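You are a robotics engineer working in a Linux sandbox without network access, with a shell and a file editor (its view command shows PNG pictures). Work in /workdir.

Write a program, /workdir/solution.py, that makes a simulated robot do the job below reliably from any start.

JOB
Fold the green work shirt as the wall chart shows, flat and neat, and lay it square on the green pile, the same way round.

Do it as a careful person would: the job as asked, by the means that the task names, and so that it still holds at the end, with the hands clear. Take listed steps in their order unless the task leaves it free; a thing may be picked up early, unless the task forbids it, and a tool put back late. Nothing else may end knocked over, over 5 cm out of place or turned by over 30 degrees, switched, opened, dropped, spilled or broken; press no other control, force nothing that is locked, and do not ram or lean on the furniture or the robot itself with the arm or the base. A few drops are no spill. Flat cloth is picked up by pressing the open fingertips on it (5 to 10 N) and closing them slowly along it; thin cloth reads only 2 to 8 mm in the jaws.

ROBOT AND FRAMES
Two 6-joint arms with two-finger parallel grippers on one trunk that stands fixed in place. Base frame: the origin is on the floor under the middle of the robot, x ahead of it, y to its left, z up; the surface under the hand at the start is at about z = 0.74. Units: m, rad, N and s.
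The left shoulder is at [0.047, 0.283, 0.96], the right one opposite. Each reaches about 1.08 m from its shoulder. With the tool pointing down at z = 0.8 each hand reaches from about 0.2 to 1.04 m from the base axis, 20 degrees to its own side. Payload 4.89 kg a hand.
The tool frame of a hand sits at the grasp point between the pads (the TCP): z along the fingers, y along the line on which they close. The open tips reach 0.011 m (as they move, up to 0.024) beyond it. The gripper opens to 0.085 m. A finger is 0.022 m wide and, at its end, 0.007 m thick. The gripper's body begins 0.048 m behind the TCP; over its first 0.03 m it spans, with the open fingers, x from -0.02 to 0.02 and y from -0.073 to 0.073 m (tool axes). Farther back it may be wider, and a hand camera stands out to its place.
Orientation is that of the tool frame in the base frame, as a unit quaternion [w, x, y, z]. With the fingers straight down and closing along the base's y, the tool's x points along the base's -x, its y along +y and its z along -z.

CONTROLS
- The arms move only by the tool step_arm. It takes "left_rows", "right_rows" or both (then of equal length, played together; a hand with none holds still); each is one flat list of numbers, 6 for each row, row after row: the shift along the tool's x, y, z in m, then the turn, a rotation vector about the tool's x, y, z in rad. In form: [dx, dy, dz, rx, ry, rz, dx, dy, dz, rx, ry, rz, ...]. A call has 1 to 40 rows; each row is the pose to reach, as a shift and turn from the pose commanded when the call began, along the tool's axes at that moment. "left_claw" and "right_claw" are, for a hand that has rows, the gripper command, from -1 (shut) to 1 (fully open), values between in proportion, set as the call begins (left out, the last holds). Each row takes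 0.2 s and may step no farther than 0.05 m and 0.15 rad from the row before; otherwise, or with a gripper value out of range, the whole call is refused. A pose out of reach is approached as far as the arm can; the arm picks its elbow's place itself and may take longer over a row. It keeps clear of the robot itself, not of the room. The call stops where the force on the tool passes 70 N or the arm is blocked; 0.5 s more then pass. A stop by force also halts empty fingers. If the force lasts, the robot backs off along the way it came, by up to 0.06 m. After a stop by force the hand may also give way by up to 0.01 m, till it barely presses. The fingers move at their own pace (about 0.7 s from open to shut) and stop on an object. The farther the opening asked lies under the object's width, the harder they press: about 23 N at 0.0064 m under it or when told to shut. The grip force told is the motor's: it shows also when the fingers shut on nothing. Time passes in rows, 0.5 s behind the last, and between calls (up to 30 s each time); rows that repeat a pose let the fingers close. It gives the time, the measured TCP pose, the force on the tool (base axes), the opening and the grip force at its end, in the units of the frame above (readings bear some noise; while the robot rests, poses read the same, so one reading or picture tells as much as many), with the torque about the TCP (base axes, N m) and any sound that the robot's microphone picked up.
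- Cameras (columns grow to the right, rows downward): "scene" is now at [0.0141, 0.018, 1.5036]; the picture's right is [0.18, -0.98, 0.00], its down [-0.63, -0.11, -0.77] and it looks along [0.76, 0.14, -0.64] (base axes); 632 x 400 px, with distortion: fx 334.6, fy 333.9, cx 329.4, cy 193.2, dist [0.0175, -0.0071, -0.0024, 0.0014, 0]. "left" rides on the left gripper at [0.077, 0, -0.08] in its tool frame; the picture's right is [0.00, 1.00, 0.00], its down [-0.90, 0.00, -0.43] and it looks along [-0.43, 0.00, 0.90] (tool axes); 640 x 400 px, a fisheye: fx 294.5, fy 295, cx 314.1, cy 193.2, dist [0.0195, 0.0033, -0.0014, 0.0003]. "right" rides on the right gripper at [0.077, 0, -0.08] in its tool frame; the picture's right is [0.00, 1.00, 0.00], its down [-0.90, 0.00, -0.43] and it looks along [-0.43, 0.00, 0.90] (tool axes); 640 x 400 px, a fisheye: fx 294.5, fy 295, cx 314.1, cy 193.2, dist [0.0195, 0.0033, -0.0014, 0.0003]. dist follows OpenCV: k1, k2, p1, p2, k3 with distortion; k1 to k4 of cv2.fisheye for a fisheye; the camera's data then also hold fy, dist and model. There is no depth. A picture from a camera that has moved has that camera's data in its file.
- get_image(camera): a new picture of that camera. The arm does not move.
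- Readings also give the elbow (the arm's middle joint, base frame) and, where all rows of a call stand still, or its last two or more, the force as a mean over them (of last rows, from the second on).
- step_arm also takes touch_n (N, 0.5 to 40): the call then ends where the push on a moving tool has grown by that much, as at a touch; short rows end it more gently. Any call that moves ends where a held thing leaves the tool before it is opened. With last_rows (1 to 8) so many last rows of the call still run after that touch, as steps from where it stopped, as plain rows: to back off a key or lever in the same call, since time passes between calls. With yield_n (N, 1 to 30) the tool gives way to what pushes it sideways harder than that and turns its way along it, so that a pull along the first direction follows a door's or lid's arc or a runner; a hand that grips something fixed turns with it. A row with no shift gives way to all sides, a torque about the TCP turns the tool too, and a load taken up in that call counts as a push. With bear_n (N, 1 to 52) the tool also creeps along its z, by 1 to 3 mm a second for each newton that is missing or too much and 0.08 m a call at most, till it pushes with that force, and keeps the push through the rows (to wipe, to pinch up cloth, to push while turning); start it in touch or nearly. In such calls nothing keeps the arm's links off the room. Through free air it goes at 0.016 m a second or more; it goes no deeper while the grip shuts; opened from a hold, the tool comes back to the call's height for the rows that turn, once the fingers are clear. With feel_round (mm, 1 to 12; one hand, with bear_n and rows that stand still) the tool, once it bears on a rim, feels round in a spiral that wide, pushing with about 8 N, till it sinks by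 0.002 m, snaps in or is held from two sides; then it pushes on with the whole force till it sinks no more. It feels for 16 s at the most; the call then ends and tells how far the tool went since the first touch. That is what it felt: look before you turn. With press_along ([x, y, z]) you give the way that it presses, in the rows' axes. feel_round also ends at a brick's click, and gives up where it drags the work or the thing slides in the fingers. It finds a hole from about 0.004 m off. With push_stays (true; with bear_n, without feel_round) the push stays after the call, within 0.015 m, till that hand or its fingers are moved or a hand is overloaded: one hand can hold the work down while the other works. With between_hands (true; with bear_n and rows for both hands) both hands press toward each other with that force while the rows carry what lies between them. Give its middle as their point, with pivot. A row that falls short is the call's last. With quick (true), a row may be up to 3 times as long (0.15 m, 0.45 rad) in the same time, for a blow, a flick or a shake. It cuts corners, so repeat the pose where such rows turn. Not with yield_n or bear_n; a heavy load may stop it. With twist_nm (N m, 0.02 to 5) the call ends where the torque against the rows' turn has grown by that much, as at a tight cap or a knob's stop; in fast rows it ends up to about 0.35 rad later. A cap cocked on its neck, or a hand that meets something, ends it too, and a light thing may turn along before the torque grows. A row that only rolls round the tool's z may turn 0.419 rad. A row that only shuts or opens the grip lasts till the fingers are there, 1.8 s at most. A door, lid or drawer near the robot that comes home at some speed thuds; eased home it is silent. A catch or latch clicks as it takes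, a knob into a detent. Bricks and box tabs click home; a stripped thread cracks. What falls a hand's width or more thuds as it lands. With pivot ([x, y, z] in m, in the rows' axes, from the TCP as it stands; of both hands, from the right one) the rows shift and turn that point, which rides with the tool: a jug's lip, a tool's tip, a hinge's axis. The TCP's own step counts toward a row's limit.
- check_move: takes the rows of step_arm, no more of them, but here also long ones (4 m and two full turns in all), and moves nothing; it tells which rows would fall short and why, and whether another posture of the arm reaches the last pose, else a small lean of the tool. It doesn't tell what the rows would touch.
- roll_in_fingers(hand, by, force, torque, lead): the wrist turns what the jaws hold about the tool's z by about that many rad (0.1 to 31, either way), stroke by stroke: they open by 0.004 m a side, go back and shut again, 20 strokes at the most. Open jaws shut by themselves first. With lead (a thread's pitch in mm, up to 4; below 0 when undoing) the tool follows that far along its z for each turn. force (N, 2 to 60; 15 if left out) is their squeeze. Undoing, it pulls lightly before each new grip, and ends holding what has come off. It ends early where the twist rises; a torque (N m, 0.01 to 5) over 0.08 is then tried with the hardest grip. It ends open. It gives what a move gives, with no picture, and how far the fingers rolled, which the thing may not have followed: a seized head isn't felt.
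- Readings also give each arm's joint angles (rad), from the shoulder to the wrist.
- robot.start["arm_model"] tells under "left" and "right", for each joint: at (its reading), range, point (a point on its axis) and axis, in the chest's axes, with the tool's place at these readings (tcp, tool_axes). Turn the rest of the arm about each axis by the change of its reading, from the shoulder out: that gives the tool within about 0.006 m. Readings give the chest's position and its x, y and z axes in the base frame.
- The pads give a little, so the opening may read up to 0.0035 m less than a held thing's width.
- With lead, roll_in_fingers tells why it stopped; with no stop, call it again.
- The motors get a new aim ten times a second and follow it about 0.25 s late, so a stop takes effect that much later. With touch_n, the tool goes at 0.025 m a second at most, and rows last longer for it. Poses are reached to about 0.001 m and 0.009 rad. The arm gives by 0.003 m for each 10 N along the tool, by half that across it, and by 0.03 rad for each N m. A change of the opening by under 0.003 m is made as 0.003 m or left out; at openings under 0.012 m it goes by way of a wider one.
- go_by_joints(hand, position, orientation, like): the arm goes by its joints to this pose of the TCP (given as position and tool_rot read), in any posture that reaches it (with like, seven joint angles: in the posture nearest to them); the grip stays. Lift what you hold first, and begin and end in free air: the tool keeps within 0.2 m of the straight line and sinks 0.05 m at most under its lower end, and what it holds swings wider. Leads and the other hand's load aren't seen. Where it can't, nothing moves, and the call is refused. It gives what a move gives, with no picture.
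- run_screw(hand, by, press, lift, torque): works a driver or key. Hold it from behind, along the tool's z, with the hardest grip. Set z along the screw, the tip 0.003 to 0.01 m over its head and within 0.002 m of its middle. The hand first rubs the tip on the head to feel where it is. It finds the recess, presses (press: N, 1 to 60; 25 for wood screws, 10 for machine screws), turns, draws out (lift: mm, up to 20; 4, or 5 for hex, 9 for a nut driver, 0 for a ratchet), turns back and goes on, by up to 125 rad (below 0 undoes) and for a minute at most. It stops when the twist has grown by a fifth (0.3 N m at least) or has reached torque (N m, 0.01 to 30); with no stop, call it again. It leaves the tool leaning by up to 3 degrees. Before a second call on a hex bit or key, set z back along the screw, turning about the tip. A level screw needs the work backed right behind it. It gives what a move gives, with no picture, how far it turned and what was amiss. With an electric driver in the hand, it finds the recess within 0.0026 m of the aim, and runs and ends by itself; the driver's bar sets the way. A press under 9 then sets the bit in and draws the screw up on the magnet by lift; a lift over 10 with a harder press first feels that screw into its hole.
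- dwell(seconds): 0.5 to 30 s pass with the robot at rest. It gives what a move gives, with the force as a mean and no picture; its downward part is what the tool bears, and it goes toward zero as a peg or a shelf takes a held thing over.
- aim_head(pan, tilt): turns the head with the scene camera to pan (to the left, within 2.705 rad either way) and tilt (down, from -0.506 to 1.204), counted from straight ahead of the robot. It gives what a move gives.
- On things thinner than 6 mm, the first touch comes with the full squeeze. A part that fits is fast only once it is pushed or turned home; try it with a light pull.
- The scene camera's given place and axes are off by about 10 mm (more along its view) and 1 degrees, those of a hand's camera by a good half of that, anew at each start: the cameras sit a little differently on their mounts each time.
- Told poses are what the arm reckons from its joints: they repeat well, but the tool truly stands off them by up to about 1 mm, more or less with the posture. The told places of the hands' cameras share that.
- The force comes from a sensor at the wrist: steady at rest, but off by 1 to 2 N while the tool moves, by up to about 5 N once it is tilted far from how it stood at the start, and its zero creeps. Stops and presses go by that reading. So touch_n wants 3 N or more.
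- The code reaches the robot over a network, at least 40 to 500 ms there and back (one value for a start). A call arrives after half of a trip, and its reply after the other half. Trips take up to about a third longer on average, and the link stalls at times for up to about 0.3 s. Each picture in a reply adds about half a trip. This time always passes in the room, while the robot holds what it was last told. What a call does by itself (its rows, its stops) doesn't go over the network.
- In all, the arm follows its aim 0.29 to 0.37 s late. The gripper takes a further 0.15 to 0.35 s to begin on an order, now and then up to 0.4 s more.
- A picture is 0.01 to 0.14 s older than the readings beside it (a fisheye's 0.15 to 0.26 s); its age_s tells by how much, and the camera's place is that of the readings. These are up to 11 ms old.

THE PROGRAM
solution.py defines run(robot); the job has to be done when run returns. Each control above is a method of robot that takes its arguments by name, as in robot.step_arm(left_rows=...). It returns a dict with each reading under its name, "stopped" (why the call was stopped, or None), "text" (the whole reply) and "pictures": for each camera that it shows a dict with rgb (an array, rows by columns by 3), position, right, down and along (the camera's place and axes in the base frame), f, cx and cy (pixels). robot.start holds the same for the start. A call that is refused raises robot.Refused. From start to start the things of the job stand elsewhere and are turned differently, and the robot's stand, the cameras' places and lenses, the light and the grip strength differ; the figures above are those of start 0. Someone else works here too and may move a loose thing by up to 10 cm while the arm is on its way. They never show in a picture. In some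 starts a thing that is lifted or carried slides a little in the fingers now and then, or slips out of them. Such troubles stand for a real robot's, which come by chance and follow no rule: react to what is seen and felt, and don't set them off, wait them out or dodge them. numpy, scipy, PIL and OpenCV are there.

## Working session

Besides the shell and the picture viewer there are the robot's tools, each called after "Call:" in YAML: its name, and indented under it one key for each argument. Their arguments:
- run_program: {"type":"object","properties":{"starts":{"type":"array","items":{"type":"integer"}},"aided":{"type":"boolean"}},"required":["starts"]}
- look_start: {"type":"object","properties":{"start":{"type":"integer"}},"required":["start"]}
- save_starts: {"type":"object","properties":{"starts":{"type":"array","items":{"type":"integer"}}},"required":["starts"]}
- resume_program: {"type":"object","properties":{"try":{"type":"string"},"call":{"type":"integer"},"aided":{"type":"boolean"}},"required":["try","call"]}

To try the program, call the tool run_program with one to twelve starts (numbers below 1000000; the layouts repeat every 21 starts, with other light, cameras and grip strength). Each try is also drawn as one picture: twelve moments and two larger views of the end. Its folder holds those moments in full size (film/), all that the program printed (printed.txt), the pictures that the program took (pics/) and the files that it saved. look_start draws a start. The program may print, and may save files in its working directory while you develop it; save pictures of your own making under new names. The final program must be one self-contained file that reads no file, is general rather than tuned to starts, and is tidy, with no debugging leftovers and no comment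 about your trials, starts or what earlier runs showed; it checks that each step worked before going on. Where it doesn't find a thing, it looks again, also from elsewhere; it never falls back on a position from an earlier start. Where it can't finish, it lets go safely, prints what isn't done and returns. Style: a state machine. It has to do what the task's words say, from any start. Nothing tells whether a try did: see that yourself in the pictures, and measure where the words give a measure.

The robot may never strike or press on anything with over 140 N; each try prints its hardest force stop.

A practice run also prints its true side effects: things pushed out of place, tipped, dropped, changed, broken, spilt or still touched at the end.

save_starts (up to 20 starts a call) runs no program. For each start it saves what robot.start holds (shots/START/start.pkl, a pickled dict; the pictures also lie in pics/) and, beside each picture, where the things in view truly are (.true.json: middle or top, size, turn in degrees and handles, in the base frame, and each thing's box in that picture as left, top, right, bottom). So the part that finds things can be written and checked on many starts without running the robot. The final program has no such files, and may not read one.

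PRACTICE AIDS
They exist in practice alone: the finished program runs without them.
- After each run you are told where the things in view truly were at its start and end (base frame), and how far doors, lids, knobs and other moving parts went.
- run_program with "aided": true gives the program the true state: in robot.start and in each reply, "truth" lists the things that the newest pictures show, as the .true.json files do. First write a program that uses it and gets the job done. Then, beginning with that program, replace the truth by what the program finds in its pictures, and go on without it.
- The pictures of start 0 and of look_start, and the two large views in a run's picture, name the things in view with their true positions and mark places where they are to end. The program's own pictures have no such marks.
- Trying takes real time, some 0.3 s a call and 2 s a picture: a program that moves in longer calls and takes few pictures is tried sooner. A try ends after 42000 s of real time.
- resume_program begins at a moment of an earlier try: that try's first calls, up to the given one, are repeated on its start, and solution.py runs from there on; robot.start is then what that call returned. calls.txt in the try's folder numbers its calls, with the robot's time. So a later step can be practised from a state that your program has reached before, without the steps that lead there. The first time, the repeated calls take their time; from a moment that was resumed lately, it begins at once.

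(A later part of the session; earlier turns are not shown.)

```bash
        shape = self.inspect(self.shirt_at + [0.04, 0.0], stagger=0.07)
        gear = shape.find_print(0.025)
        if gear is None:
            return self.toss
        tip, inward = shape.tip(lambda points: np.linalg.norm(points - gear.middle, axis=1), 0.03)
        away = unit(gear.middle - tip)
        rim = shape.tip(lambda points: points @ away)[0] - gear.middle
        chest = gear.middle + (rim / 2 if norm(rim) < 0.08 else 0.0)
        spots = {LEFT: spot(tip, inward, 0.009, 0.006, near=-1.0),
                 RIGHT: spot(chest, -away, 0.0, min(gear.height, 0.01), near=2.0)}
        _, hang = self.half_fold_hold()
        later = [hang, self.hem_hold().at(self.middle_of_strip(), 0.7)]
        direct, self.corner_first = self.corner_first, False
        if not direct or self.arms.choose_half_turns([spots, hang])[1] > 0.01:
            self.arms.move([{LEFT: vantage(LEFT, self.half_fold_way()[0] + [0.1, 0.15])}])
            self.arms.pinch({RIGHT: spots[RIGHT]}, [{RIGHT: hang[RIGHT]}])
            return self.take_tail
        self.arms.pinch(spots, [later[0], {LEFT: later[1][LEFT], RIGHT: hang[RIGHT]}])
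        return self.lay_half_folded

    def take_tail(self):
        """Hung by its chest, the shirt's lowest point is a hem corner: lay it down and take it."""
        arms, place = self.arms, self.middle_of_strip() + [0.0, 0.12]
        arms.move([{RIGHT: arms.here(RIGHT).shifted(0, 0, 0.15)}, {RIGHT: Aim(above(place, 0.68), QUARTER)}], 0.4, rest=2)
        arms.move([{RIGHT: Aim(above(place + [0, -aside], height), QUARTER)}
                   for aside, height in ((0.0, 0.6), (0.36, 0.32))], LAY_SPEED)
        shape = Shape(self.look({LEFT: place + [0.0, 0.08]}), self.room)
        tip, inward = shape.tip(lambda points: points[:, 1])
        arms.pinch({LEFT: spot(tip, inward, 0.014, 0.005, near=-QUARTER)},
                   [self.half_fold_hold()[1], self.hem_hold().at(self.middle_of_strip(), 0.7)])
        return self.lay_half_folded

    def lay_half_folded(self):
        """Stretched from chest to hem corner the shirt hangs doubled, its other hem corner lowest."""
        arms, (hold, hang), (start, end) = self.arms, self.half_fold_hold(), self.half_fold_way()
        low = min(arms.height(hand) for hand in HANDS)
        arms.move([{hand: arms.here(hand).shifted(0, 0, max(low + 0.15 - arms.height(hand), 0)) for hand in HANDS},
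                   hang], 0.4, rest=2)
        hold.width = arms.stretch(0.62) - 0.005
        if hold.width < 0.45:
            raise Unlike('the left hand holds no hem corner')
        aside = vec(0.0, -hold.width / 2)
        arms.move(hold.lay(start + aside, end + aside, 0.43), LAY_SPEED)
        return self.take_second_corner

    def take_second_corner(self):
        arms, held = self.arms, self.arms.place(LEFT)
        shape = Shape(self.look({RIGHT: held + [-0.3, -0.25]}), self.room)
        tip, inward = shape.tip(lambda points: points @ heading(0.9 * np.pi))
        if not 0.28 < norm(tip - held) < 0.55:
            raise Unlike('the second hem corner has not come out')
        arms.pinch({RIGHT: spot(tip, inward, CORNER_INSET)}, [self.hem_hold().at(self.middle_of_strip(), 0.7)])
        return self.hang_by_hem

    def hang_by_hem(self):
        """Hung by both hem corners the shirt falls open; it is then laid chest up, hem toward the robot."""
        arms, room, hold, middle = self.arms, self.room, self.hem_hold(), self.middle_of_strip()
        line = arms.place(LEFT) - arms.place(RIGHT)
        between = (arms.place(LEFT) + arms.place(RIGHT)) / 2
        hold.width = min(hold.width, norm(line))
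        lifted = hold.at((between + middle) / 2, 0.45, (angle_of(line) + QUARTER) / 2)
        hold.width = 0.42
        arms.move([{hand: arms.here(hand).shifted(0, 0, 0.15) for hand in HANDS}, lifted, hold.at(middle, 0.76)], 0.4, rest=2)
        hold.width = arms.stretch(0.5)
        if not 0.37 < hold.width < 0.49:
            raise Unlike('the hands do not hold the two hem corners')
        if self.chest_faces_robot():
            raise Unlike('the chest faces the robot')
        y = middle[1]
        start = min(*(farthest_x(hand, y + SIDE[hand] * hold.width / 2, 0.97) for hand in HANDS), room.back - 0.05)
        end = max(room.front + 0.035, NEAREST_X)
        stops = hold.lay(vec(start, y), vec(end, y), COLLAR_AT)
        arms.move(stops[:1], 0.35)
        arms.move(stops[1:], LAY_SPEED)
        self.shirt_at = vec(start - COLLAR_AT / 2, y)
        return self.take_fold_line_at_hem

    def chest_faces_robot(self):
        view, top = self.eyes.view('scene'), (self.arms.position[LEFT] + self.arms.position[RIGHT]) / 2
        window = cells((-0.1, -PRINT_AT - 0.12), (0.1, -PRINT_AT + 0.08), 0.005)
        points = (top + np.dstack([0 * window[..., 0], window])).astype('f4')
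        return opened(cv2.remap(view.kinds, *view.pixels(points), cv2.INTER_NEAREST) == PALE, 1).mean() > 0.04

    def take_fold_line_at_hem(self):
        """The left hand moves from its corner to where the first side fold meets the hem."""
        arms, corner, held = self.arms, self.arms.place(LEFT), self.arms.place(RIGHT)
        shape = Shape(self.look({LEFT: corner + [0.14, 0.0]}), self.room)
        left = unit(corner - held)
        up = -left_of(left)
        side = np.median(shape.profile(held, up, left, 0.02, 0.12)[:, 1]) if shape.free.any() else 0.0
        side = side if 0.41 < side < 0.49 else 0.455
        place = held + left * side * (HALF_HEM + FOLDED_WIDTH / 2 - 0.002) / (2 * HALF_HEM)
        hem = shape.profile(place, left, -up, -0.02, 0.021)
        if len(hem):
            place = place - up * np.clip(np.median(hem[:, 1]), -0.04, 0.04)
        place[0] = max(place[0], self.room.front + 0.015 - EDGE_INSET)
        hold = self.fold_line_hold()
        arms.pinch({LEFT: spot(place, up, EDGE_INSET)}, [{LEFT: hold.at(self.fold_line_way()[1], 0.05)[LEFT]}])
        goal = min(self.shirt_at[0] - COLLAR_AT / 2, farthest_x(RIGHT, place[1], 0.98) - SHOULDER_AT)
        drag = arms.place(LEFT)[0] - max(goal, NEAREST_X)
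        if drag > 0.015:
            arms.move([{hand: Aim(above(arms.place(hand) - [share * drag, 0.0], 0.035), arms.here(hand).yaw)
                        for hand in HANDS} for share in (0.1, 1.0)], LAY_SPEED)
        return self.take_fold_line_at_shoulder

    def fold_line_hold(self):
        return Hold(self.room, 0.56, -np.pi, 0.0)

    def fold_line_way(self, width=0.6):
        """Where the hands' middle starts and ends laying the shirt sideways, hem to the left."""
        room, y = self.room, self.room.left - 0.05
        end = max(room.front + 0.045, 0.37)
        start = min(end + 0.54, farthest_x(LEFT, y, 1.02), room.back - 0.05)
        return vec(start, y - width / 2), vec(end, y - width / 2)

    def take_fold_line_at_shoulder(self):
        arms, hem = self.arms, self.arms.place(LEFT)
        shape = Shape(self.look({RIGHT: hem + [0.5, -0.14]}), self.room)
        gear = shape.find_print(CLOTH_HEIGHT)
        if gear is None:
            raise Unlike('the chest does not show')
        up = heading(angle_of(gear.middle - hem) + np.arcsin(min(FOLDED_WIDTH / 2 / norm(gear.middle - hem), 1)))
        line = gear.middle + left_of(up) * FOLDED_WIDTH / 2
        shoulder = shape.profile(line, left_of(up), up, -0.01, 0.011)
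        if not len(shoulder) or not 0.05 < np.median(shoulder[:, 1]) < 0.21:
            raise Unlike('the shoulder does not lie open')
        grip = spot(line + up * np.median(shoulder[:, 1]), -up, EDGE_INSET, near=np.pi)
        hold = self.fold_line_hold()
        arms.pinch({RIGHT: grip}, [hold.at(place, height) for place, height in zip(self.fold_line_way(), (0.5, 0.03))])
        return self.lay_face_down

    def lay_face_down(self):
        """Hung by the fold line and laid chest down, the first side comes to lie folded in."""
        arms, hold = self.arms, self.fold_line_hold()
        line = arms.place(LEFT) - arms.place(RIGHT)
        between, angle = (arms.place(LEFT) + arms.place(RIGHT)) / 2, np.pi + wrap(angle_of(line) - np.pi)
        hold.width = min(norm(line) - 0.01, 0.57)
        goal = vec(self.middle_of_strip()[0] + 0.08, self.fold_line_way()[0][1] - 0.01)
        arms.move([hold.at(between + (goal - between) * share, height, angle + (QUARTER - angle) * share)
                   for share, height in ((0.0, 0.12), (0.25, 0.4), (0.6, 0.58), (1.0, 0.6))], 0.4, rest=2)
        hold.width = arms.stretch(0.66)
        if not 0.5 < hold.width < 0.65:
            raise Unlike('the hands do not hold the fold line')
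        start, end = self.fold_line_way(hold.width)
        stops = hold.lay(start, end, 0.51, lean=0.45)
        arms.move(stops[:1], 0.35)
        arms.move(stops[1:], LAY_SPEED)
        self.shirt_at = end + [0.24, 0.0]
        return self.fold_second_side

    def measure_from_hem(self, shape):
        """For a shirt with its hem to the left: the near hem corner and the ways to the collar and across."""
        corner = shape.tip(lambda points: points @ vec(-1.0, 1.0))[0]
        point, up = shape.edge(corner, vec(0.0, -1.0), vec(-1.0, 0.0), 0.05, 0.5)
        across = left_of(up)
        hem = shape.profile(point, across, -up, 0.03, 0.25)
        if len(hem) < 6:
            raise Unlike('the hem is not in sight')
        return point - up * np.median(hem[:, 1]), up, across

    def fold_second_side(self):
        """The far hem corner and the far sleeve are carried over toward the robot."""
        shape = self.inspect(self.shirt_at)
        origin, up, across = self.measure_from_hem(shape)
        corner = shape.tip(lambda points: points @ (across - up))
        sleeve = shape.tip(lambda points: points @ (across + 0.25 * up))
        if shape.find_print(CLOTH_HEIGHT) or not (0.33 < (corner[0] - origin) @ across < 0.43
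                                                  and 0.41 < (sleeve[0] - origin) @ across < 0.56):
            raise Unlike('the shirt does not lie face down with one side in')
        grips = {LEFT: spot(*corner, CORNER_INSET), RIGHT: spot(*sleeve, CORNER_INSET)}
        stops = as_stops({hand: fold_arc(self.room, grip, -across,
                                         2 * ((grip.position[:2] - origin) @ across - FOLDED_WIDTH) - 0.012, 0.024)
                          for hand, grip in grips.items()})
        self.arms.pinch(grips, stops[2::3])
        self.arms.move(stops, LAY_SPEED)
        self.shirt_at = origin + up * COLLAR_AT / 2 + across * FOLDED_WIDTH / 2
        return self.fold_hem_up

    def fold_hem_up(self):
        """Both hem corners are carried over to the shoulders."""
        arms, shape = self.arms, self.inspect(self.shirt_at)
        origin, up, across = self.measure_from_hem(shape)
        widths = shape.profile(origin, up, across, 0.03, 0.58)[:, 1]
        if len(widths) < 20 or np.percentile(abs(widths - FOLDED_WIDTH), 90) > 0.035:
            raise Unlike('the sides are not folded to width')
        corners = [spot(shape.tip(lambda points: points @ (sign * across - up))[0], unit(up - sign * across), CORNER_INSET, 0.005)
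                   for sign in (-1, 1)]
        hem_end = 2 * (COLLAR_AT - FOLDED_LENGTH)
        plans = []
        for grips in (dict(zip(HANDS, corners)), dict(zip(HANDS, corners[::-1]))):
            paths = {hand: fold_arc(self.room, grip, up, hem_end - 2 * (grip.position[:2] - origin) @ up - 0.02, 0.035)
                     for hand, grip in grips.items()}
            drag = max(0.0, *(span(hand, path[-1].position) - 1.03 for hand, path in paths.items())) * 1.15
            if drag:
                paths = {hand: [grips[hand].shifted(*(-up * (drag + 0.02)), 0.07 + 0.55 * drag)]
                         + [aim.shifted(*(-up * drag), 0) for aim in path[1:]] for hand, path in paths.items()}
            stops = as_stops(paths)
            plans.append((arms.choose_half_turns([grips, *stops[2::3]])[0] + 5 * drag, grips, stops, drag))
        _, grips, stops, drag = min(plans, key=lambda plan: plan[0])
        arms.pinch(grips, stops[2::3])
        arms.move([{hand: arms.here(hand).shifted(0, 0, 0.05) for hand in HANDS}, *stops], LAY_SPEED)
        self.shirt_at = origin + up * (COLLAR_AT - FOLDED_LENGTH / 2 - drag) + across * FOLDED_WIDTH / 2
        return self.turn_over

    def landing(self, packet):
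        """The place nearest to the pile where both hands can lay the packet, so that one pull finishes."""
        pile, options = self.room.pile, []
        goal = Box(pile.middle, pile.angle, packet.length, packet.width)
        corner = goal.at(goal.length / 2 - 0.02, 0.02 - goal.width / 2)
        for bearing in np.arange(0.65, 1.6, 0.15):
            for length in [0.0, *np.arange(0.03, 0.6, 0.015)]:
                box = pulled(goal, corner, -length * heading(pile.angle - bearing))
                grips = [box.at(along, box.width / 2 - 0.02) for along in (box.length / 2 + 0.01, 0.02 - box.length / 2)]
                if max(span(LEFT, grip) for grip in grips) < 1.055 and box.corners()[:, 0].min() > self.room.front - 0.01:
                    options.append((length + 0.15 * abs(box.angle - goal.angle), box))
                    break
        if not options:
            raise Unlike('the pile is out of reach')
        return min(options, key=lambda option: option[0])[1]

    def turn_over(self):
        """Lifted by its folded edge, the packet is laid on the pile chest up, collar first."""
        arms, room = self.arms, self.room
        views = self.look({LEFT: self.shirt_at + [0.0, 0.12],
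                           RIGHT: (self.shirt_at + [0.0, -0.25] + room.pile.middle) / 2})
        self.find_pile_again(views)
        shape = Shape(views, room)
        corner = shape.tip(lambda points: points @ vec(-1.0, 1.0))[0]
        point, across = shape.edge(corner, vec(1.0, 0.0), vec(0.0, 1.0), 0.03, 0.25)
        up = -left_of(across)
        sides = [shape.profile(point, up, sign * across, 0.03, 0.2)[:, 1] for sign in (-1, 1)]
        if min(len(side) for side in sides) < 5:
            raise Unlike('the packet is not in sight')
        near, far = -np.median(sides[0]), np.median(sides[1])
        if abs(far - near - FOLDED_WIDTH) > 0.035:
            raise Unlike('the packet is not of the right width')
        grips = {LEFT: spot(point + across * near, unit(up + across), 0.027, 0.01, near=-QUARTER),
                 RIGHT: spot(point + across * far, unit(up - across), 0.027, 0.01, near=-QUARTER)}
        line = grips[LEFT].position - grips[RIGHT].position
        between, angle = (grips[LEFT].position + grips[RIGHT].position)[:2] / 2, np.pi + wrap(angle_of(line) - np.pi)
        hold = Hold(room, norm(line) + 0.008, grips[LEFT].yaw - angle, grips[RIGHT].yaw - angle)
        box = self.landing(Box(point, 0.0, FOLDED_LENGTH, far - near))
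        start, end = box.at(box.length / 2 + 0.01, 0.0), box.at(0.016 - box.length / 2, 0.0)
        floor = room.ground(box.middle, 0.1)
        down = hold.lay(start, end, box.length - 0.015, box.angle + QUARTER, floor, lean=0.35)
        over = between + up * 0.2
        lift = [hold.at(between + up * 0.03, 0.12, angle), hold.at(over, 0.44, angle),
                hold.at((over + start) / 2, 0.45, (angle + box.angle + QUARTER) / 2), down[0]]
        arms.pinch(grips, [lift[1], down[0], down[-1]], opening=0.058)
        arms.move(lift, 0.3, rest=2)
        arms.move(down[1:], 0.2)
        self.packet, self.gear_at, self.pulls = box, None, 0
        return self.square_up

    def find_pile_again(self, views):
        """The pile may have been moved; keep the newer sight of it if it is a clear one."""
        old = self.room.pile
        pile = find_pile(views, cells(old.middle - 0.25, old.middle + 0.25))
        if pile:
            if norm(pile.gear.middle - old.gear.middle) < 0.015:
                pile.middle, pile.length = old.middle + pile.gear.middle - old.gear.middle, old.length
                pile = Box(pile.middle, old.angle + pile.gear.angle_near(old.gear.spin) - old.gear.spin,
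                           old.length, old.width, pile.gear)
            self.room.pile = pile

    def square_up(self):
        """Find the packet by its print and pull it by its corners till it lies square on the pile."""
        arms, room, box = self.arms, self.room, self.packet
        views = self.look({LEFT: box.middle + [-0.05, 0.3], RIGHT: box.middle})
        expected = box.at(box.length / 2 - (COLLAR_AT - PRINT_AT), 0.0)
        gear = find_print(views, cells(expected - 0.18, expected + 0.18), room.ground(box.middle) + 0.015,
                          lambda middle: norm(middle - expected) < 0.1)
        if gear is None or gear.spin is None:
            raise Unlike('the chest does not lie flat on top')
        angle = gear.angle_near(box.angle + PRINT_SPIN) - PRINT_SPIN
        if self.gear_at is None:
            held = box.at(-box.length / 2, 0.0) - gear.middle
            self.gear_at = vec(held @ heading(angle), held @ left_of(heading(angle)))
        length = COLLAR_AT - PRINT_AT - self.gear_at[0]
        middle = Box(gear.middle, angle, 0, 0).at(self.gear_at[0] + length / 2, self.gear_at[1])
        box = self.packet = Box(middle, angle, length, box.width)
        if offset(box, room.pile) < 0.012:
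            return None
        if self.pulls >= MOST_PULLS:
            raise Unlike('the packet does not come square')
        self.pulls += 1
        signs, shift = next_pull(box, room.pile)
        corner = box.at(signs[0] * (length / 2 - (COLLAR_AT - SHOULDER_AT) * (signs[0] > 0)), signs[1] * box.width / 2)
        inward = -unit(signs[0] * box.along + signs[1] * box.across)
        grip = spot(corner, inward, 0.028, room.ground(corner + 0.028 * inward, 0.0) + 0.01)
        self.packet = pulled(box, grip.position[:2], shift)
        places = [grip.position[:2] + (shift + 0.004 * unit(shift)) * share for share in np.linspace(0, 1, 5)]
        stops = [{RIGHT: Aim(above(place, room.ground(place, 0.06) + 0.026),
                             grip.yaw + (self.packet.angle - angle) * share / 4)} for share, place in enumerate(places)]
        arms.move([{LEFT: vantage(LEFT, box.middle + [-0.1, 0.5])}])
        arms.pinch({RIGHT: grip}, stops[-1:], opening=0.058)
        arms.move(stops, 0.12)
        return self.square_up

    # -- when something goes wrong

    def toss(self):
        raise Unlike('the print does not show')

    def recovery(self, state, problem):
        return self.take_heap

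    def give_up(self):
        pass


MOST_FAILURES, MOST_TIME, MOST_PULLS, PRINT_SPIN = 0, 300, 3, 0.0


def run(robot):
    Job(robot).run()
E
python - <<'E'
s=open('/workdir/src/s2_vision.py').read()
s=s.replace('''    """A rectangle on the table: its middle, the way its length points, its length and its width."""

    def __init__(self, middle, angle, length, width):
        self.middle, self.angle, self.length, self.width = np.asarray(middle, float), angle, length, width
''','''    """A rectangle on the table: its middle, the way its length points, its size, and any print on it."""

    def __init__(self, middle, angle, length, width, gear=None):
        self.middle, self.angle, self.length, self.width = np.asarray(middle, float), angle, length, width
        self.gear = gear
''')
s=s.replace('''    pile = Box(box.at((near + far) / 2, 0.0), angle, far - near, FOLDED_WIDTH)
    pile.gear = gear
''','''    pile = Box(box.at((near + far) / 2, 0.0), angle, far - near, FOLDED_WIDTH, gear)
''')
open('/workdir/src/s2_vision.py','w').write(s)
s=open('/workdir/sim/world.py').read()
s=s.replace("return [x[0] for x in arm_shape(h,p,R[None])]","return [x[0] for x in arm_shape(h,p+FINGERTIP*R[:,2],R[None])]")
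s=s.replace("[62,110,75],[62,110,75]","[72,104,78],[72,104,78]").replace("[30,62,40]]","[42,62,45]]").replace("np.array([175,135,95],'f4')","np.array([170,139,106],'f4')").replace("[170,165,155]","[165,155,142]").replace("[150,148,140]","[150,142,130]").replace("=[205,200,180]","=[205,195,168]").replace("+[78,78,60]","+[74,70,57]")
s=s.replace("if touch_n and max(s.press(h,s.cmd[h]) for h in rows)>touch_n: stop='touch'; break","if touch_n and (max(s.press(h,s.cmd[h]) for h in rows)>touch_n or s.pull()>touch_n-1.5): stop='touch'; break")
s=s.replace("    def drop(s,h):","""    def pull(s):
        return float(np.clip(1.2+330*(s.taut+.004),0,60)) if all(s.grip.values()) else 0.
    def drop(s,h):""")
s=s.replace("h+'_wrist_force':[0,0,F-(.8 if s.grip[h] else 0)]","h+'_wrist_force':list(vec(0,0,F-(.8 if s.grip[h] else 0))+s.pull()*unit(s.pose[OTHER[h]][0]-p))")
s=s.replace("s.slips=[]\n","s.slips=[]; s.taut=-1\n")
s=s.replace("if ex>.012: s.say","if ex>.02: s.say")
s=s.replace("uv=np.clip(c.uv,[-.14,.31],[.14,1])","uv=np.clip(c.uv,[-.14,.315],[.14,1])").replace("np.c_[uv[:,1]-.487,","np.c_[uv[:,1]-.495,")
s=s.replace("R[:,0]*.017,R,[.158,.139,.018]","R[:,0]*.022,R,[.156,.139,.018]").replace("vec(*s.pile[0],.75),R,[.176,.141,.009]","vec(*s.pile[0],.75)-R[:,0]*.02,R,[.16,.143,.009]")
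open('/workdir/sim/world.py','w').write(s)
E
cat > build.sh <<'E'
#!/bin/bash
# build.sh [debug]
cd /workdir; cat src/s1_geom.py src/s2_vision.py src/s3_motion.py src/s4_states.py > /workdir/built.py
if [ "$1" = debug ]; then cat built.py src/s9_debug.py > solution.py; elif [ "$1" = final ]; then cp built.py solution.py; fi
E
chmod +x build.sh
cat > sim/go.py <<'E'
"""go.py start [key=value ...]: run the built program in my simulator"""
import sys,time,subprocess,traceback,io,contextlib
from world import *
def trial(n,cheat=True,slips=(),seed=None,par={},over={},verbose=True,film=True,mut=.5):
    G={}; exec(compile(''.join(open('/workdir/src/'+f).read() for f in('s1_geom.py','s2_vision.py','s3_motion.py','s4_states.py')),'/workdir/built.py','exec'),G); G.update(over)
    out='/tmp/sim%d'%n; os.makedirs(out,exist_ok=True); s=Sim(n,out=out,seed=seed,par=par,mut=mut); s.slips=list(slips); J=G['Job']; job=J(s); log=[]
    def wrapstate(name):
        f=getattr(J,name)
        def g(self,*a):
            if verbose: print('%6.1f %s'%(s.t,name))
            log.append(name)
            try: return f(self,*a)
            finally:
                if film: s.snap(name)
        g.__name__=name; setattr(J,name,g)
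    for name in 'survey take_heap take_tail toss lay_half_folded take_second_corner hang_by_hem swap_hands take_fold_line_at_hem take_fold_line_at_shoulder lay_face_down fold_second_side fold_hem_up turn_over square_up put_down'.split():
        if hasattr(J,name): wrapstate(name)
    st=G['Arms'].stretch
    def stretch(self,most):
        r=st(self,most)
        if verbose: print('       stretch %.3f'%r,{h:s.c.uv[s.grip[h]['k']].mean(0).round(3) for h in HANDS if s.grip[h]})
        if film: s.snap('stretch','front')
        return r
    G['Arms'].stretch=stretch
    if cheat:
        close=s.close; done=set()
        def cl(h):
            if log[-1]=='take_heap' and h not in done:
                done.add(h); c=s.c; p,R=s.pose[h]; uv=np.array(TAB if h==LEFT else (0,.52)); k=np.where(np.linalg.norm(c.uv-uv,axis=1)<.02)[0]
                l=np.c_[(c.uv[k]-uv)@turn([0,0,.78])[:2,:2]*.6,np.zeros(len(k))]; Q=np.c_[np.cross(R[:,1],[0,0,-1]),R[:,1],[0,0,1]]
                s.grip[h]=dict(k=k,l=l,a=.025,Q=R.T@Q,o=vec(0,0,.022),x0=(c.x[k,:3]-p)@R); c.w[k]=0; s.minw[h]=.004
            else: close(h)
        s.close=cl
    t=time.time()
    try: job.run()
    except Exception: traceback.print_exc()
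    r=job.room
    if verbose: print('room',np.round([r.front-s.xf,r.back-s.xf-.8,r.wall-s.yw,r.left-s.yp,r.tall-s.yp],3),'pile',r.pile and (r.pile.middle-s.pile[0]).round(3),r.pile and round(r.pile.angle-s.pile[1],3))
    s.idle(1); print(n,s.score(),'wall %.0f'%(time.time()-t),s.warn,flush=True); s.snap('end',at=(*s.pile[0],.74),zoom=2); s.snap('end','iso',at=(*s.pile[0],.78),zoom=2)
    sheet(s.film[-24:],'/workdir/pics/s%d.png'%n,4 if len(s.film)<=16 else 5); return s,job,G
TAB=(.222,.016)
if __name__=='__main__':
    subprocess.run('/workdir/build.sh'); kw={a.split('=')[0]:eval(a.split('=',1)[1]) for a in sys.argv[2:]}
    for n in eval('['+sys.argv[1]+']'): trial(n,**kw)
E
cd sim && timeout 550 python go.py 19
```

```text
   0.0 survey
   7.8 take_heap
  15.8 lay_half_folded
       stretch 0.504 {'left': array([0.224, 0.015]), 'right': array([-0.   ,  0.519])}
  26.2 take_second_corner
take_second_corner: the second hem corner has not come out
Not done: the shirt does not lie folded and square on the pile.
room [-0.    -0.01   0.02   0.002  0.172] pile [-0.009 -0.003] 0.008
19 BAD up=0 size 321x573 fill 0.78 edges(n,f,r,l) [-159.  175. -337.  573.] yaw -130.7 collar 283 bump 55 t=32 rub 0.0 wall 8 []
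```

```bash
cd /workdir && cat src/s1_geom.py && cat src/s3_motion.py
```

```text
"""Fold the green work shirt as the wall chart shows and lay it square on the green pile."""
import itertools

import cv2
import numpy as np
from scipy.optimize import least_squares, nnls
from scipy.spatial.transform import Rotation

LEFT, RIGHT = 'left', 'right'
HANDS = (LEFT, RIGHT)
SIDE = {LEFT: 1.0, RIGHT: -1.0}
OTHER = {LEFT: RIGHT, RIGHT: LEFT}
TABLE = 0.74

# The shirt, measured from its hem and its middle line, and its folded size.
HALF_HEM, PRINT_AT, SHOULDER_AT, COLLAR_AT = 0.2375, 0.479, 0.63, 0.665
FOLDED_WIDTH, FOLDED_LENGTH = 0.286, 0.357


class Trouble(Exception):
    """A move or a grip did not come out as it should."""


class Unlike(Exception):
    """The shirt does not lie as the next step needs it."""


# ---------------------------------------------------------------- geometry

def vec(*values):
    return np.array(values, float)


def norm(v):
    return float(np.linalg.norm(v))


def unit(v):
    return np.asarray(v, float) / (norm(v) + 1e-12)


def heading(angle):
    return vec(np.cos(angle), np.sin(angle))


def angle_of(v):
    return float(np.arctan2(v[1], v[0]))


def left_of(v):
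    return vec(-v[1], v[0])


def wrap(angle, period=2 * np.pi):
    return (angle + period / 2) % period - period / 2


def above(xy, height):
    """The point that lies a given height over a place on the table."""
    return vec(xy[0], xy[1], TABLE + height)


def turn(rotation_vector):
    return Rotation.from_rotvec(rotation_vector).as_matrix()


def turn_between(a, b):
    return Rotation.from_matrix(a.T @ b).as_rotvec()


def tool_frame(yaw, lean=(0.0, 0.0)):
    """Fingers down, turned by yaw, then leant so that they point along the level vector lean (rad)."""
    lean = np.asarray(lean, float)
    axis = np.stack([lean[..., 1], -lean[..., 0], 0 * lean[..., 0]], -1)
    c, s = np.cos(yaw), np.sin(yaw)
    return turn(axis) @ np.array([[-c, -s, 0], [-s, c, 0], [0, 0, -1]])


# ---------------------------------------------------------------- the arms

UPPER_ARM, FOREARM, WRIST, TOOL, WRIST_OFFSET = 0.425, 0.392, 0.100, 0.242, 0.134
FINGERTIP = 0.023
STRETCH = 0.806
BALL_RADII = vec(0.06, 0.06, 0.065, 0.065, 0.05, 0.045, 0.045, 0.05, 0.05, 0.05, 0.05,
                 0.05, 0.045, 0.042, 0.04, 0.024, 0.024, 0.027, 0.012)


def arm_base(hand):
    return vec(0.06, 0.42 * SIDE[hand], 0.96)


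def span(hand, point):
    """Level distance of a point from the arm's base."""
    return norm(np.asarray(point)[:2] - arm_base(hand)[:2])


def farthest_x(hand, y, radius):
    """The largest x at this y that lies within a radius of the arm's base."""
    base = arm_base(hand)
    return base[0] + np.sqrt(max(radius ** 2 - (y - base[1]) ** 2, 0.0))


def arm_shape(hand, tip, frames):
    """For several tool frames at one fingertip place: balls that cover the arm, its stretch and two wrist angles."""
    s, base, up = SIDE[hand], arm_base(hand), vec(0, 0, 1)
    x, y, z = frames[:, :, 0], frames[:, :, 1], frames[:, :, 2]
    position = tip - FINGERTIP * z
    hub = position - TOOL * z
    w = hub - base
    r = np.sqrt(np.maximum(w[:, 0] ** 2 + w[:, 1] ** 2 - WRIST_OFFSET ** 2, 1e-6))
    azimuth = np.arctan2(w[:, 1], w[:, 0]) + s * np.arctan2(WRIST_OFFSET, r)
    out = np.stack([np.cos(azimuth), np.sin(azimuth), 0 * r], 1)
    inner = s * np.stack([out[:, 1], -out[:, 0], 0 * r], 1)
    pitch = np.arctan2((z * out).sum(1), -z[:, 2])
    link = out * np.cos(pitch)[:, None] + up * np.sin(pitch)[:, None]
    a, b = r - WRIST * np.cos(pitch), w[:, 2] - WRIST * np.sin(pitch)
    stretch = np.hypot(a, b)
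    bend = np.arccos(np.clip((stretch ** 2 - UPPER_ARM ** 2 - FOREARM ** 2) / (2 * UPPER_ARM * FOREARM), -1, 1))
    lift = np.arctan2(a, b) - np.arctan2(FOREARM * np.sin(bend), UPPER_ARM + FOREARM * np.cos(bend))
    elbow = base + UPPER_ARM * (out * np.sin(lift)[:, None] + up * np.cos(lift)[:, None])
    knuckle = hub - WRIST * link
    wrist = knuckle - WRIST_OFFSET * inner
    sideways = (z * inner).sum(1)
    roll = np.arctan2(-(x * np.cross(z, link)).sum(1), -(x * link).sum(1))
    balls = [base + 0.137 * inner + t * (elbow - base) for t in (0.3, 0.65, 1)]
    balls += [elbow + t * (wrist - elbow) for t in (0, 0.25, 0.5, 0.75, 1)]
    balls += [(wrist + knuckle) / 2, knuckle, hub - 0.02 * z, hub + 0.04 * z]
    balls += [position - d * z for d in (0.15, 0.11, 0.075)]
    balls += [position - 0.055 * z + d * y for d in (-0.04, 0.04)]
    balls += [position + 0.085 * x - 0.09 * z, position - 0.01 * z]
    return np.stack(balls, 1), stretch, sideways, roll


class Room:
    """The table's edges, the walls and the strip that is free to work on."""

    def __init__(self):
        self.front, self.back, self.wall = 0.0, 2.0, -2.0
        self.left, self.right, self.tall = 2.0, -2.0, 2.0
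        self.pile = None

    def ground(self, point, margin=0.035):
        """Height over the table of what lies at or close to a place."""
        return self.pile.gear.height if self.pile.covers(point[:2], margin) else 0.0

    def clearance(self, points):
        """Distance of points from the table, what stands on it, the walls and the robot's own stand."""
        x, y, z = points[..., 0], points[..., 1], points[..., 2]
        floor = TABLE + 0.025 * (y > self.left - 0.02)
        if self.pile:
            floor = floor + self.pile.gear.height * self.pile.covers(points[..., :2], 0.02)
        sign = np.stack([self.tall - y, self.front + 0.4 - x, z - TABLE - 0.23])
        stand = np.stack([x - 0.17, z - 0.8])
        return np.min([z - floor, self.back - x, y - self.wall, np.hypot(x, y) - 0.1,
                       np.linalg.norm(np.maximum(sign, 0), axis=0),
                       np.linalg.norm(np.maximum(stand, 0), axis=0)], axis=0)


# ---------------------------------------------------------------- motion

PINCH_OPENING = 0.045
CLOTH_STIFFNESS = 330.0
LEANS = np.array([(0.0, 0.0)] + [size * heading(a) for size in np.arange(0.12, 1.5, 0.12)
                                 for a in np.linspace(0, 2 * np.pi, 8 + 2 * int(size * 14), endpoint=False)])


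class Aim:
    """Where the fingertips go, the hand's yaw, the lean wished for, and whether the tips must be level."""

    def __init__(self, position, yaw, lean=(0.0, 0.0), level=False):
        self.position, self.yaw, self.lean, self.level = np.asarray(position, float), yaw, vec(*lean), level

    def turned(self, angle):
        return Aim(self.position, self.yaw + angle, self.lean, self.level)

    def shifted(self, x, y, z):
        return Aim(self.position + [x, y, z], self.yaw, self.lean, self.level)


class Arms:
    """Plans and plays the moves of both arms, clear of the room and of each other.

    A stop is a dict with an Aim for each hand that moves. While a hand holds cloth, the half turns
    chosen at its pinch are added to the yaw of its aims.
    """

    def __init__(self, robot, room):
        self.robot, self.room, self.state = robot, room, dict(robot.start)
        self.position, self.lean = {}, {}
        self.yaw, self.half_turns = dict.fromkeys(HANDS, 0.0), dict.fromkeys(HANDS, 0.0)
        self.shut = set()
        for hand in HANDS:
            self.read_pose(hand, with_turn=True)

    def measured(self, hand):
        w, x, y, z = self.state[hand + '_tool_rot']
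        frame = Rotation.from_quat([x, y, z, w]).as_matrix()
        return self.state[hand + '_position'] + FINGERTIP * frame[:, 2], frame

    def read_pose(self, hand, with_turn=False):
        self.position[hand], frame = self.measured(hand)
        if with_turn:
            lean = self.lean[hand] = unit(frame[:2, 2]) * np.arccos(np.clip(-frame[2, 2], -1, 1))
            self.yaw[hand] += wrap(angle_of(-(turn([-lean[1], lean[0], 0]) @ frame)[:, 0]) - self.yaw[hand])

    def frame(self, hand):
        return tool_frame(self.yaw[hand], self.lean[hand])

    def place(self, hand):
        return self.position[hand][:2]

    def height(self, hand):
        return self.position[hand][2] - TABLE

    def here(self, hand):
        return Aim(self.position[hand], self.yaw[hand] - self.half_turns[hand], self.lean[hand])

    def holds(self, hand):
        return hand in self.shut and 0.0008 < self.state[hand + '_gripper_width'] < 0.03

    def balls(self, hand):
        return arm_shape(hand, self.position[hand], self.frame(hand)[None])[0][0]

    def best_lean(self, hand, aim, others=None, previous=None):
        """The lean that suits an aim best: (lean, the arm's balls, shortfall in m, cost)."""
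        if aim.level:
            leans = np.arange(-1.0, 1.01, 0.05)[:, None] * heading(aim.yaw)
        else:
            leans = np.vstack([LEANS, aim.lean])
        balls, stretch, sideways, roll = arm_shape(hand, aim.position, tool_frame(aim.yaw, leans))
        gap = (self.room.clearance(balls[:, :-1]) - BALL_RADII[:-1]).min(1)
        roll += 2 * np.pi * np.round((angle_of(aim.position - arm_base(hand)) - aim.yaw - roll) / (2 * np.pi))
        short = np.maximum(stretch - STRETCH, 0) * 3 + np.maximum(0.27 - stretch, 0) + np.maximum(-gap, 0)
        short += 0.2 * np.maximum(abs(sideways) - 0.88, 0) + 0.1 * np.maximum(abs(roll) - 2.98, 0)
        crowding = np.maximum(0.015 - gap, 0)
        if others is not None:
            squares = (balls ** 2).sum(2)[:, :, None] + (others ** 2).sum(1) - 2 * balls @ others.T
            apart = (np.sqrt(np.maximum(squares, 0)) - BALL_RADII[:, None] - BALL_RADII).min((1, 2))
            short += np.maximum(0.015 - apart, 0)
            crowding += 0.5 * np.maximum(0.05 - apart, 0)
        cost = 200 * short + 12 * crowding + 8 * np.maximum(stretch - 0.78, 0) + ((leans - aim.lean) ** 2).sum(1)
        if previous is not None:
            cost += 0.3 * ((leans - previous) ** 2).sum(1)
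        best = np.argmin(cost)
        return leans[best], balls[best], short[best], cost[best]

    def settle(self, stop, previous=None):
        """Leans for the hands at one stop: (leans, shortfall, cost)."""
        balls = {hand: None if hand in stop else self.balls(hand) for hand in HANDS}
        found = {}
        for hand in (list(stop) * 2)[:2 * len(stop) - 1]:
            found[hand] = self.best_lean(hand, stop[hand], balls[OTHER[hand]], previous and previous[hand])
            balls[hand] = found[hand][1]
        return ({hand: f[0] for hand, f in found.items()},
                sum(f[2] for f in found.values()), sum(f[3] for f in found.values()))

    def choose_half_turns(self, stops):
        """Half a turn makes no difference to a pinch: (cost, shortfall at the pinch, half turns that suit best)."""
        choices = []
        for hand, first in stops[0].items():
            scored = []
            for extra in np.pi * np.arange(-3, 4):
                if abs(first.yaw + extra - angle_of(first.position - arm_base(hand))) < 3.3:
                    cost = sum(self.best_lean(hand, stop[hand].turned(extra))[3] for stop in stops)
                    scored.append((cost + 0.04 * abs(first.yaw + extra - self.yaw[hand]), extra))
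            choices.append(sorted(scored)[:2])
        results = []
        for choice in itertools.product(*choices):
            extras = {**self.half_turns, **{hand: extra for hand, (_, extra) in zip(stops[0], choice)}}
            settled = [self.settle({hand: aim.turned(extras[hand]) for hand, aim in stop.items()}) for stop in stops]
            turning = sum(abs(aim.yaw + extras[hand] - self.yaw[hand]) for hand, aim in stops[0].items())
            results.append((sum(s[2] for s in settled) + 0.04 * turning, settled[0][1], extras))
        return min(results, key=lambda result: result[0])

    def move(self, stops, speed=0.5, wait=0, rest=0, opening=None):
        """Take the hands through the stops together, with still rows before (wait) and after (rest)."""
        hands = list(stops[0])
        track = {hand: [(self.position[hand], self.yaw[hand], self.lean[hand])] * (1 + wait) for hand in hands}
        for stop in stops:
            stop = {hand: stop[hand].turned(self.half_turns[hand]) for hand in hands}
            begin = {hand: track[hand][-1] for hand in hands}
            legs = int(np.ceil(max(max(norm(stop[hand].position - begin[hand][0]) / 0.2,
                                       abs(stop[hand].yaw - begin[hand][1]), 0.01) for hand in hands)))
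            for leg in range(1, legs + 1):
                t = leg / legs
                now = {hand: Aim(begin[hand][0] * (1 - t) + aim.position * t, begin[hand][1] * (1 - t) + aim.yaw * t,
                                 aim.lean * t, aim.level and leg == legs) for hand, aim in stop.items()}
                last = {hand: track[hand][-1] for hand in hands}
                leans = self.settle(now, {hand: last[hand][2] for hand in hands})[0]
                ends = {hand: (now[hand].position, now[hand].yaw, leans[hand]) for hand in hands}
                rows = max(max(norm(ends[hand][0] - last[hand][0]) / (0.2 * speed),
                               np.hypot(ends[hand][1] - last[hand][1], norm(ends[hand][2] - last[hand][2])) / 0.33)
                           for hand in hands)
                rows = max(1, int(np.ceil(rows - 0.03)))
                for hand in hands:
                    track[hand] += [tuple(a + (b - a) * row / rows for a, b in zip(last[hand], ends[hand]))
                                    for row in range(1, rows + 1)]
        track = {hand: track[hand][1:] + track[hand][-1:] * rest for hand in hands}
        for first in range(0, len(track[hands[0]]), 40):
            self.play({hand: poses[first:first + 40] for hand, poses in track.items()}, opening)
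        if rest:
            for hand in hands:
                self.read_pose(hand)

    def play(self, track, opening=None, **feel):
        """One call: rows for a track of poses. With a stop by feel, the hands must not turn in it."""
        call = dict(feel)
        for hand, poses in track.items():
            start = self.frame(hand)
            origin = self.position[hand] - FINGERTIP * start[:, 2]
            frames = [tool_frame(yaw, lean) for _, yaw, lean in poses]
            rows = np.array([np.r_[start.T @ (pose[0] - FINGERTIP * frame[:, 2] - origin), turn_between(start, frame)]
                             for pose, frame in zip(poses, frames)])
            steps = np.diff(np.vstack([np.zeros(6), rows]), axis=0).reshape(-1, 2, 3)
            if (np.linalg.norm(steps, axis=2) > [0.049, 0.148]).any():
                call['quick'] = True
            call[hand + '_rows'] = rows.ravel().tolist()
            if hand in self.shut:
                call[hand + '_claw'] = -1.0
            elif opening:
                call[hand + '_claw'] = float(np.clip(opening / 0.0425 - 1, -1, 1))
        self.state.update(self.robot.step_arm(**call))
        trouble = None if feel else self.state['stopped']
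        for hand, poses in track.items():
            self.position[hand], self.yaw[hand], self.lean[hand] = poses[-1]
            if not feel and not trouble and norm(self.measured(hand)[0] - self.position[hand]) > 0.025:
                trouble = f'the {hand} hand fell short of its aim'
        for hand in track:
            if feel or trouble:
                self.read_pose(hand, with_turn=bool(trouble))
        empty = [hand for hand in self.shut if not self.holds(hand)]
        if empty or trouble:
            raise Trouble(f'the {empty[0]} hand is empty' if empty else trouble)

    def pinch(self, spots, later=(), opening=PINCH_OPENING):
        """Press the open fingertips on the cloth at these aims and shut them; later are the stops to come."""
        spots = {hand: Aim(aim.position, aim.yaw, aim.lean, level=True) for hand, aim in spots.items()}
        _, short, half_turns = self.choose_half_turns([spots, *later])
        if short > 0.02:
            raise Unlike('the cloth is out of reach')
        self.half_turns = half_turns
        self.move([{hand: aim.shifted(0, 0, rise) for hand, aim in spots.items()} for rise in (0.11, 0.03, 0.007)],
                  speed=0.55, opening=opening)
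        self.shut.update(spots)
        self.play({hand: [(self.position[hand], self.yaw[hand], self.lean[hand])] for hand in spots}, bear_n=6.5)

    def let_go(self, hands, then=()):
        """Open these hands, draw them back along their fingers and go on to further stops."""
        self.shut.difference_update(hands)
        self.half_turns.update(dict.fromkeys(hands, 0.0))
        back = {hand: self.here(hand).shifted(*(-0.03 * self.frame(hand)[:, 2])) for hand in hands}
        self.move([back, {hand: aim.shifted(0, 0, 0.09) for hand, aim in back.items()}, *then],
                  wait=4, rest=2 * bool(then), opening=PINCH_OPENING)

    def tension(self):
        """The pull between the hands (N) and their distance."""
        line = self.position[LEFT] - self.position[RIGHT]
        forces = vec(*self.state['right_wrist_force']) - self.state['left_wrist_force']
        return float(forces @ unit(line)) / 2, norm(line)

    def stretch(self, most):
        """Part the hands till the cloth between them is taut; gives the distance at which it barely is."""
        for _ in range(3):
            pull, distance = self.tension()
            if pull > 2.0 or distance > most - 0.004:
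                break
            way = unit(self.position[LEFT] - self.position[RIGHT])
            steps = np.linspace(0, (most - distance) / 2, 6)[1:]
            self.play({hand: [(self.position[hand] + SIDE[hand] * step * way, self.yaw[hand], self.lean[hand])
                              for step in steps] for hand in HANDS}, touch_n=3.5)
        pull, distance = self.tension()
        return distance - max(pull - 1.2, 0.0) / CLOTH_STIFFNESS
```

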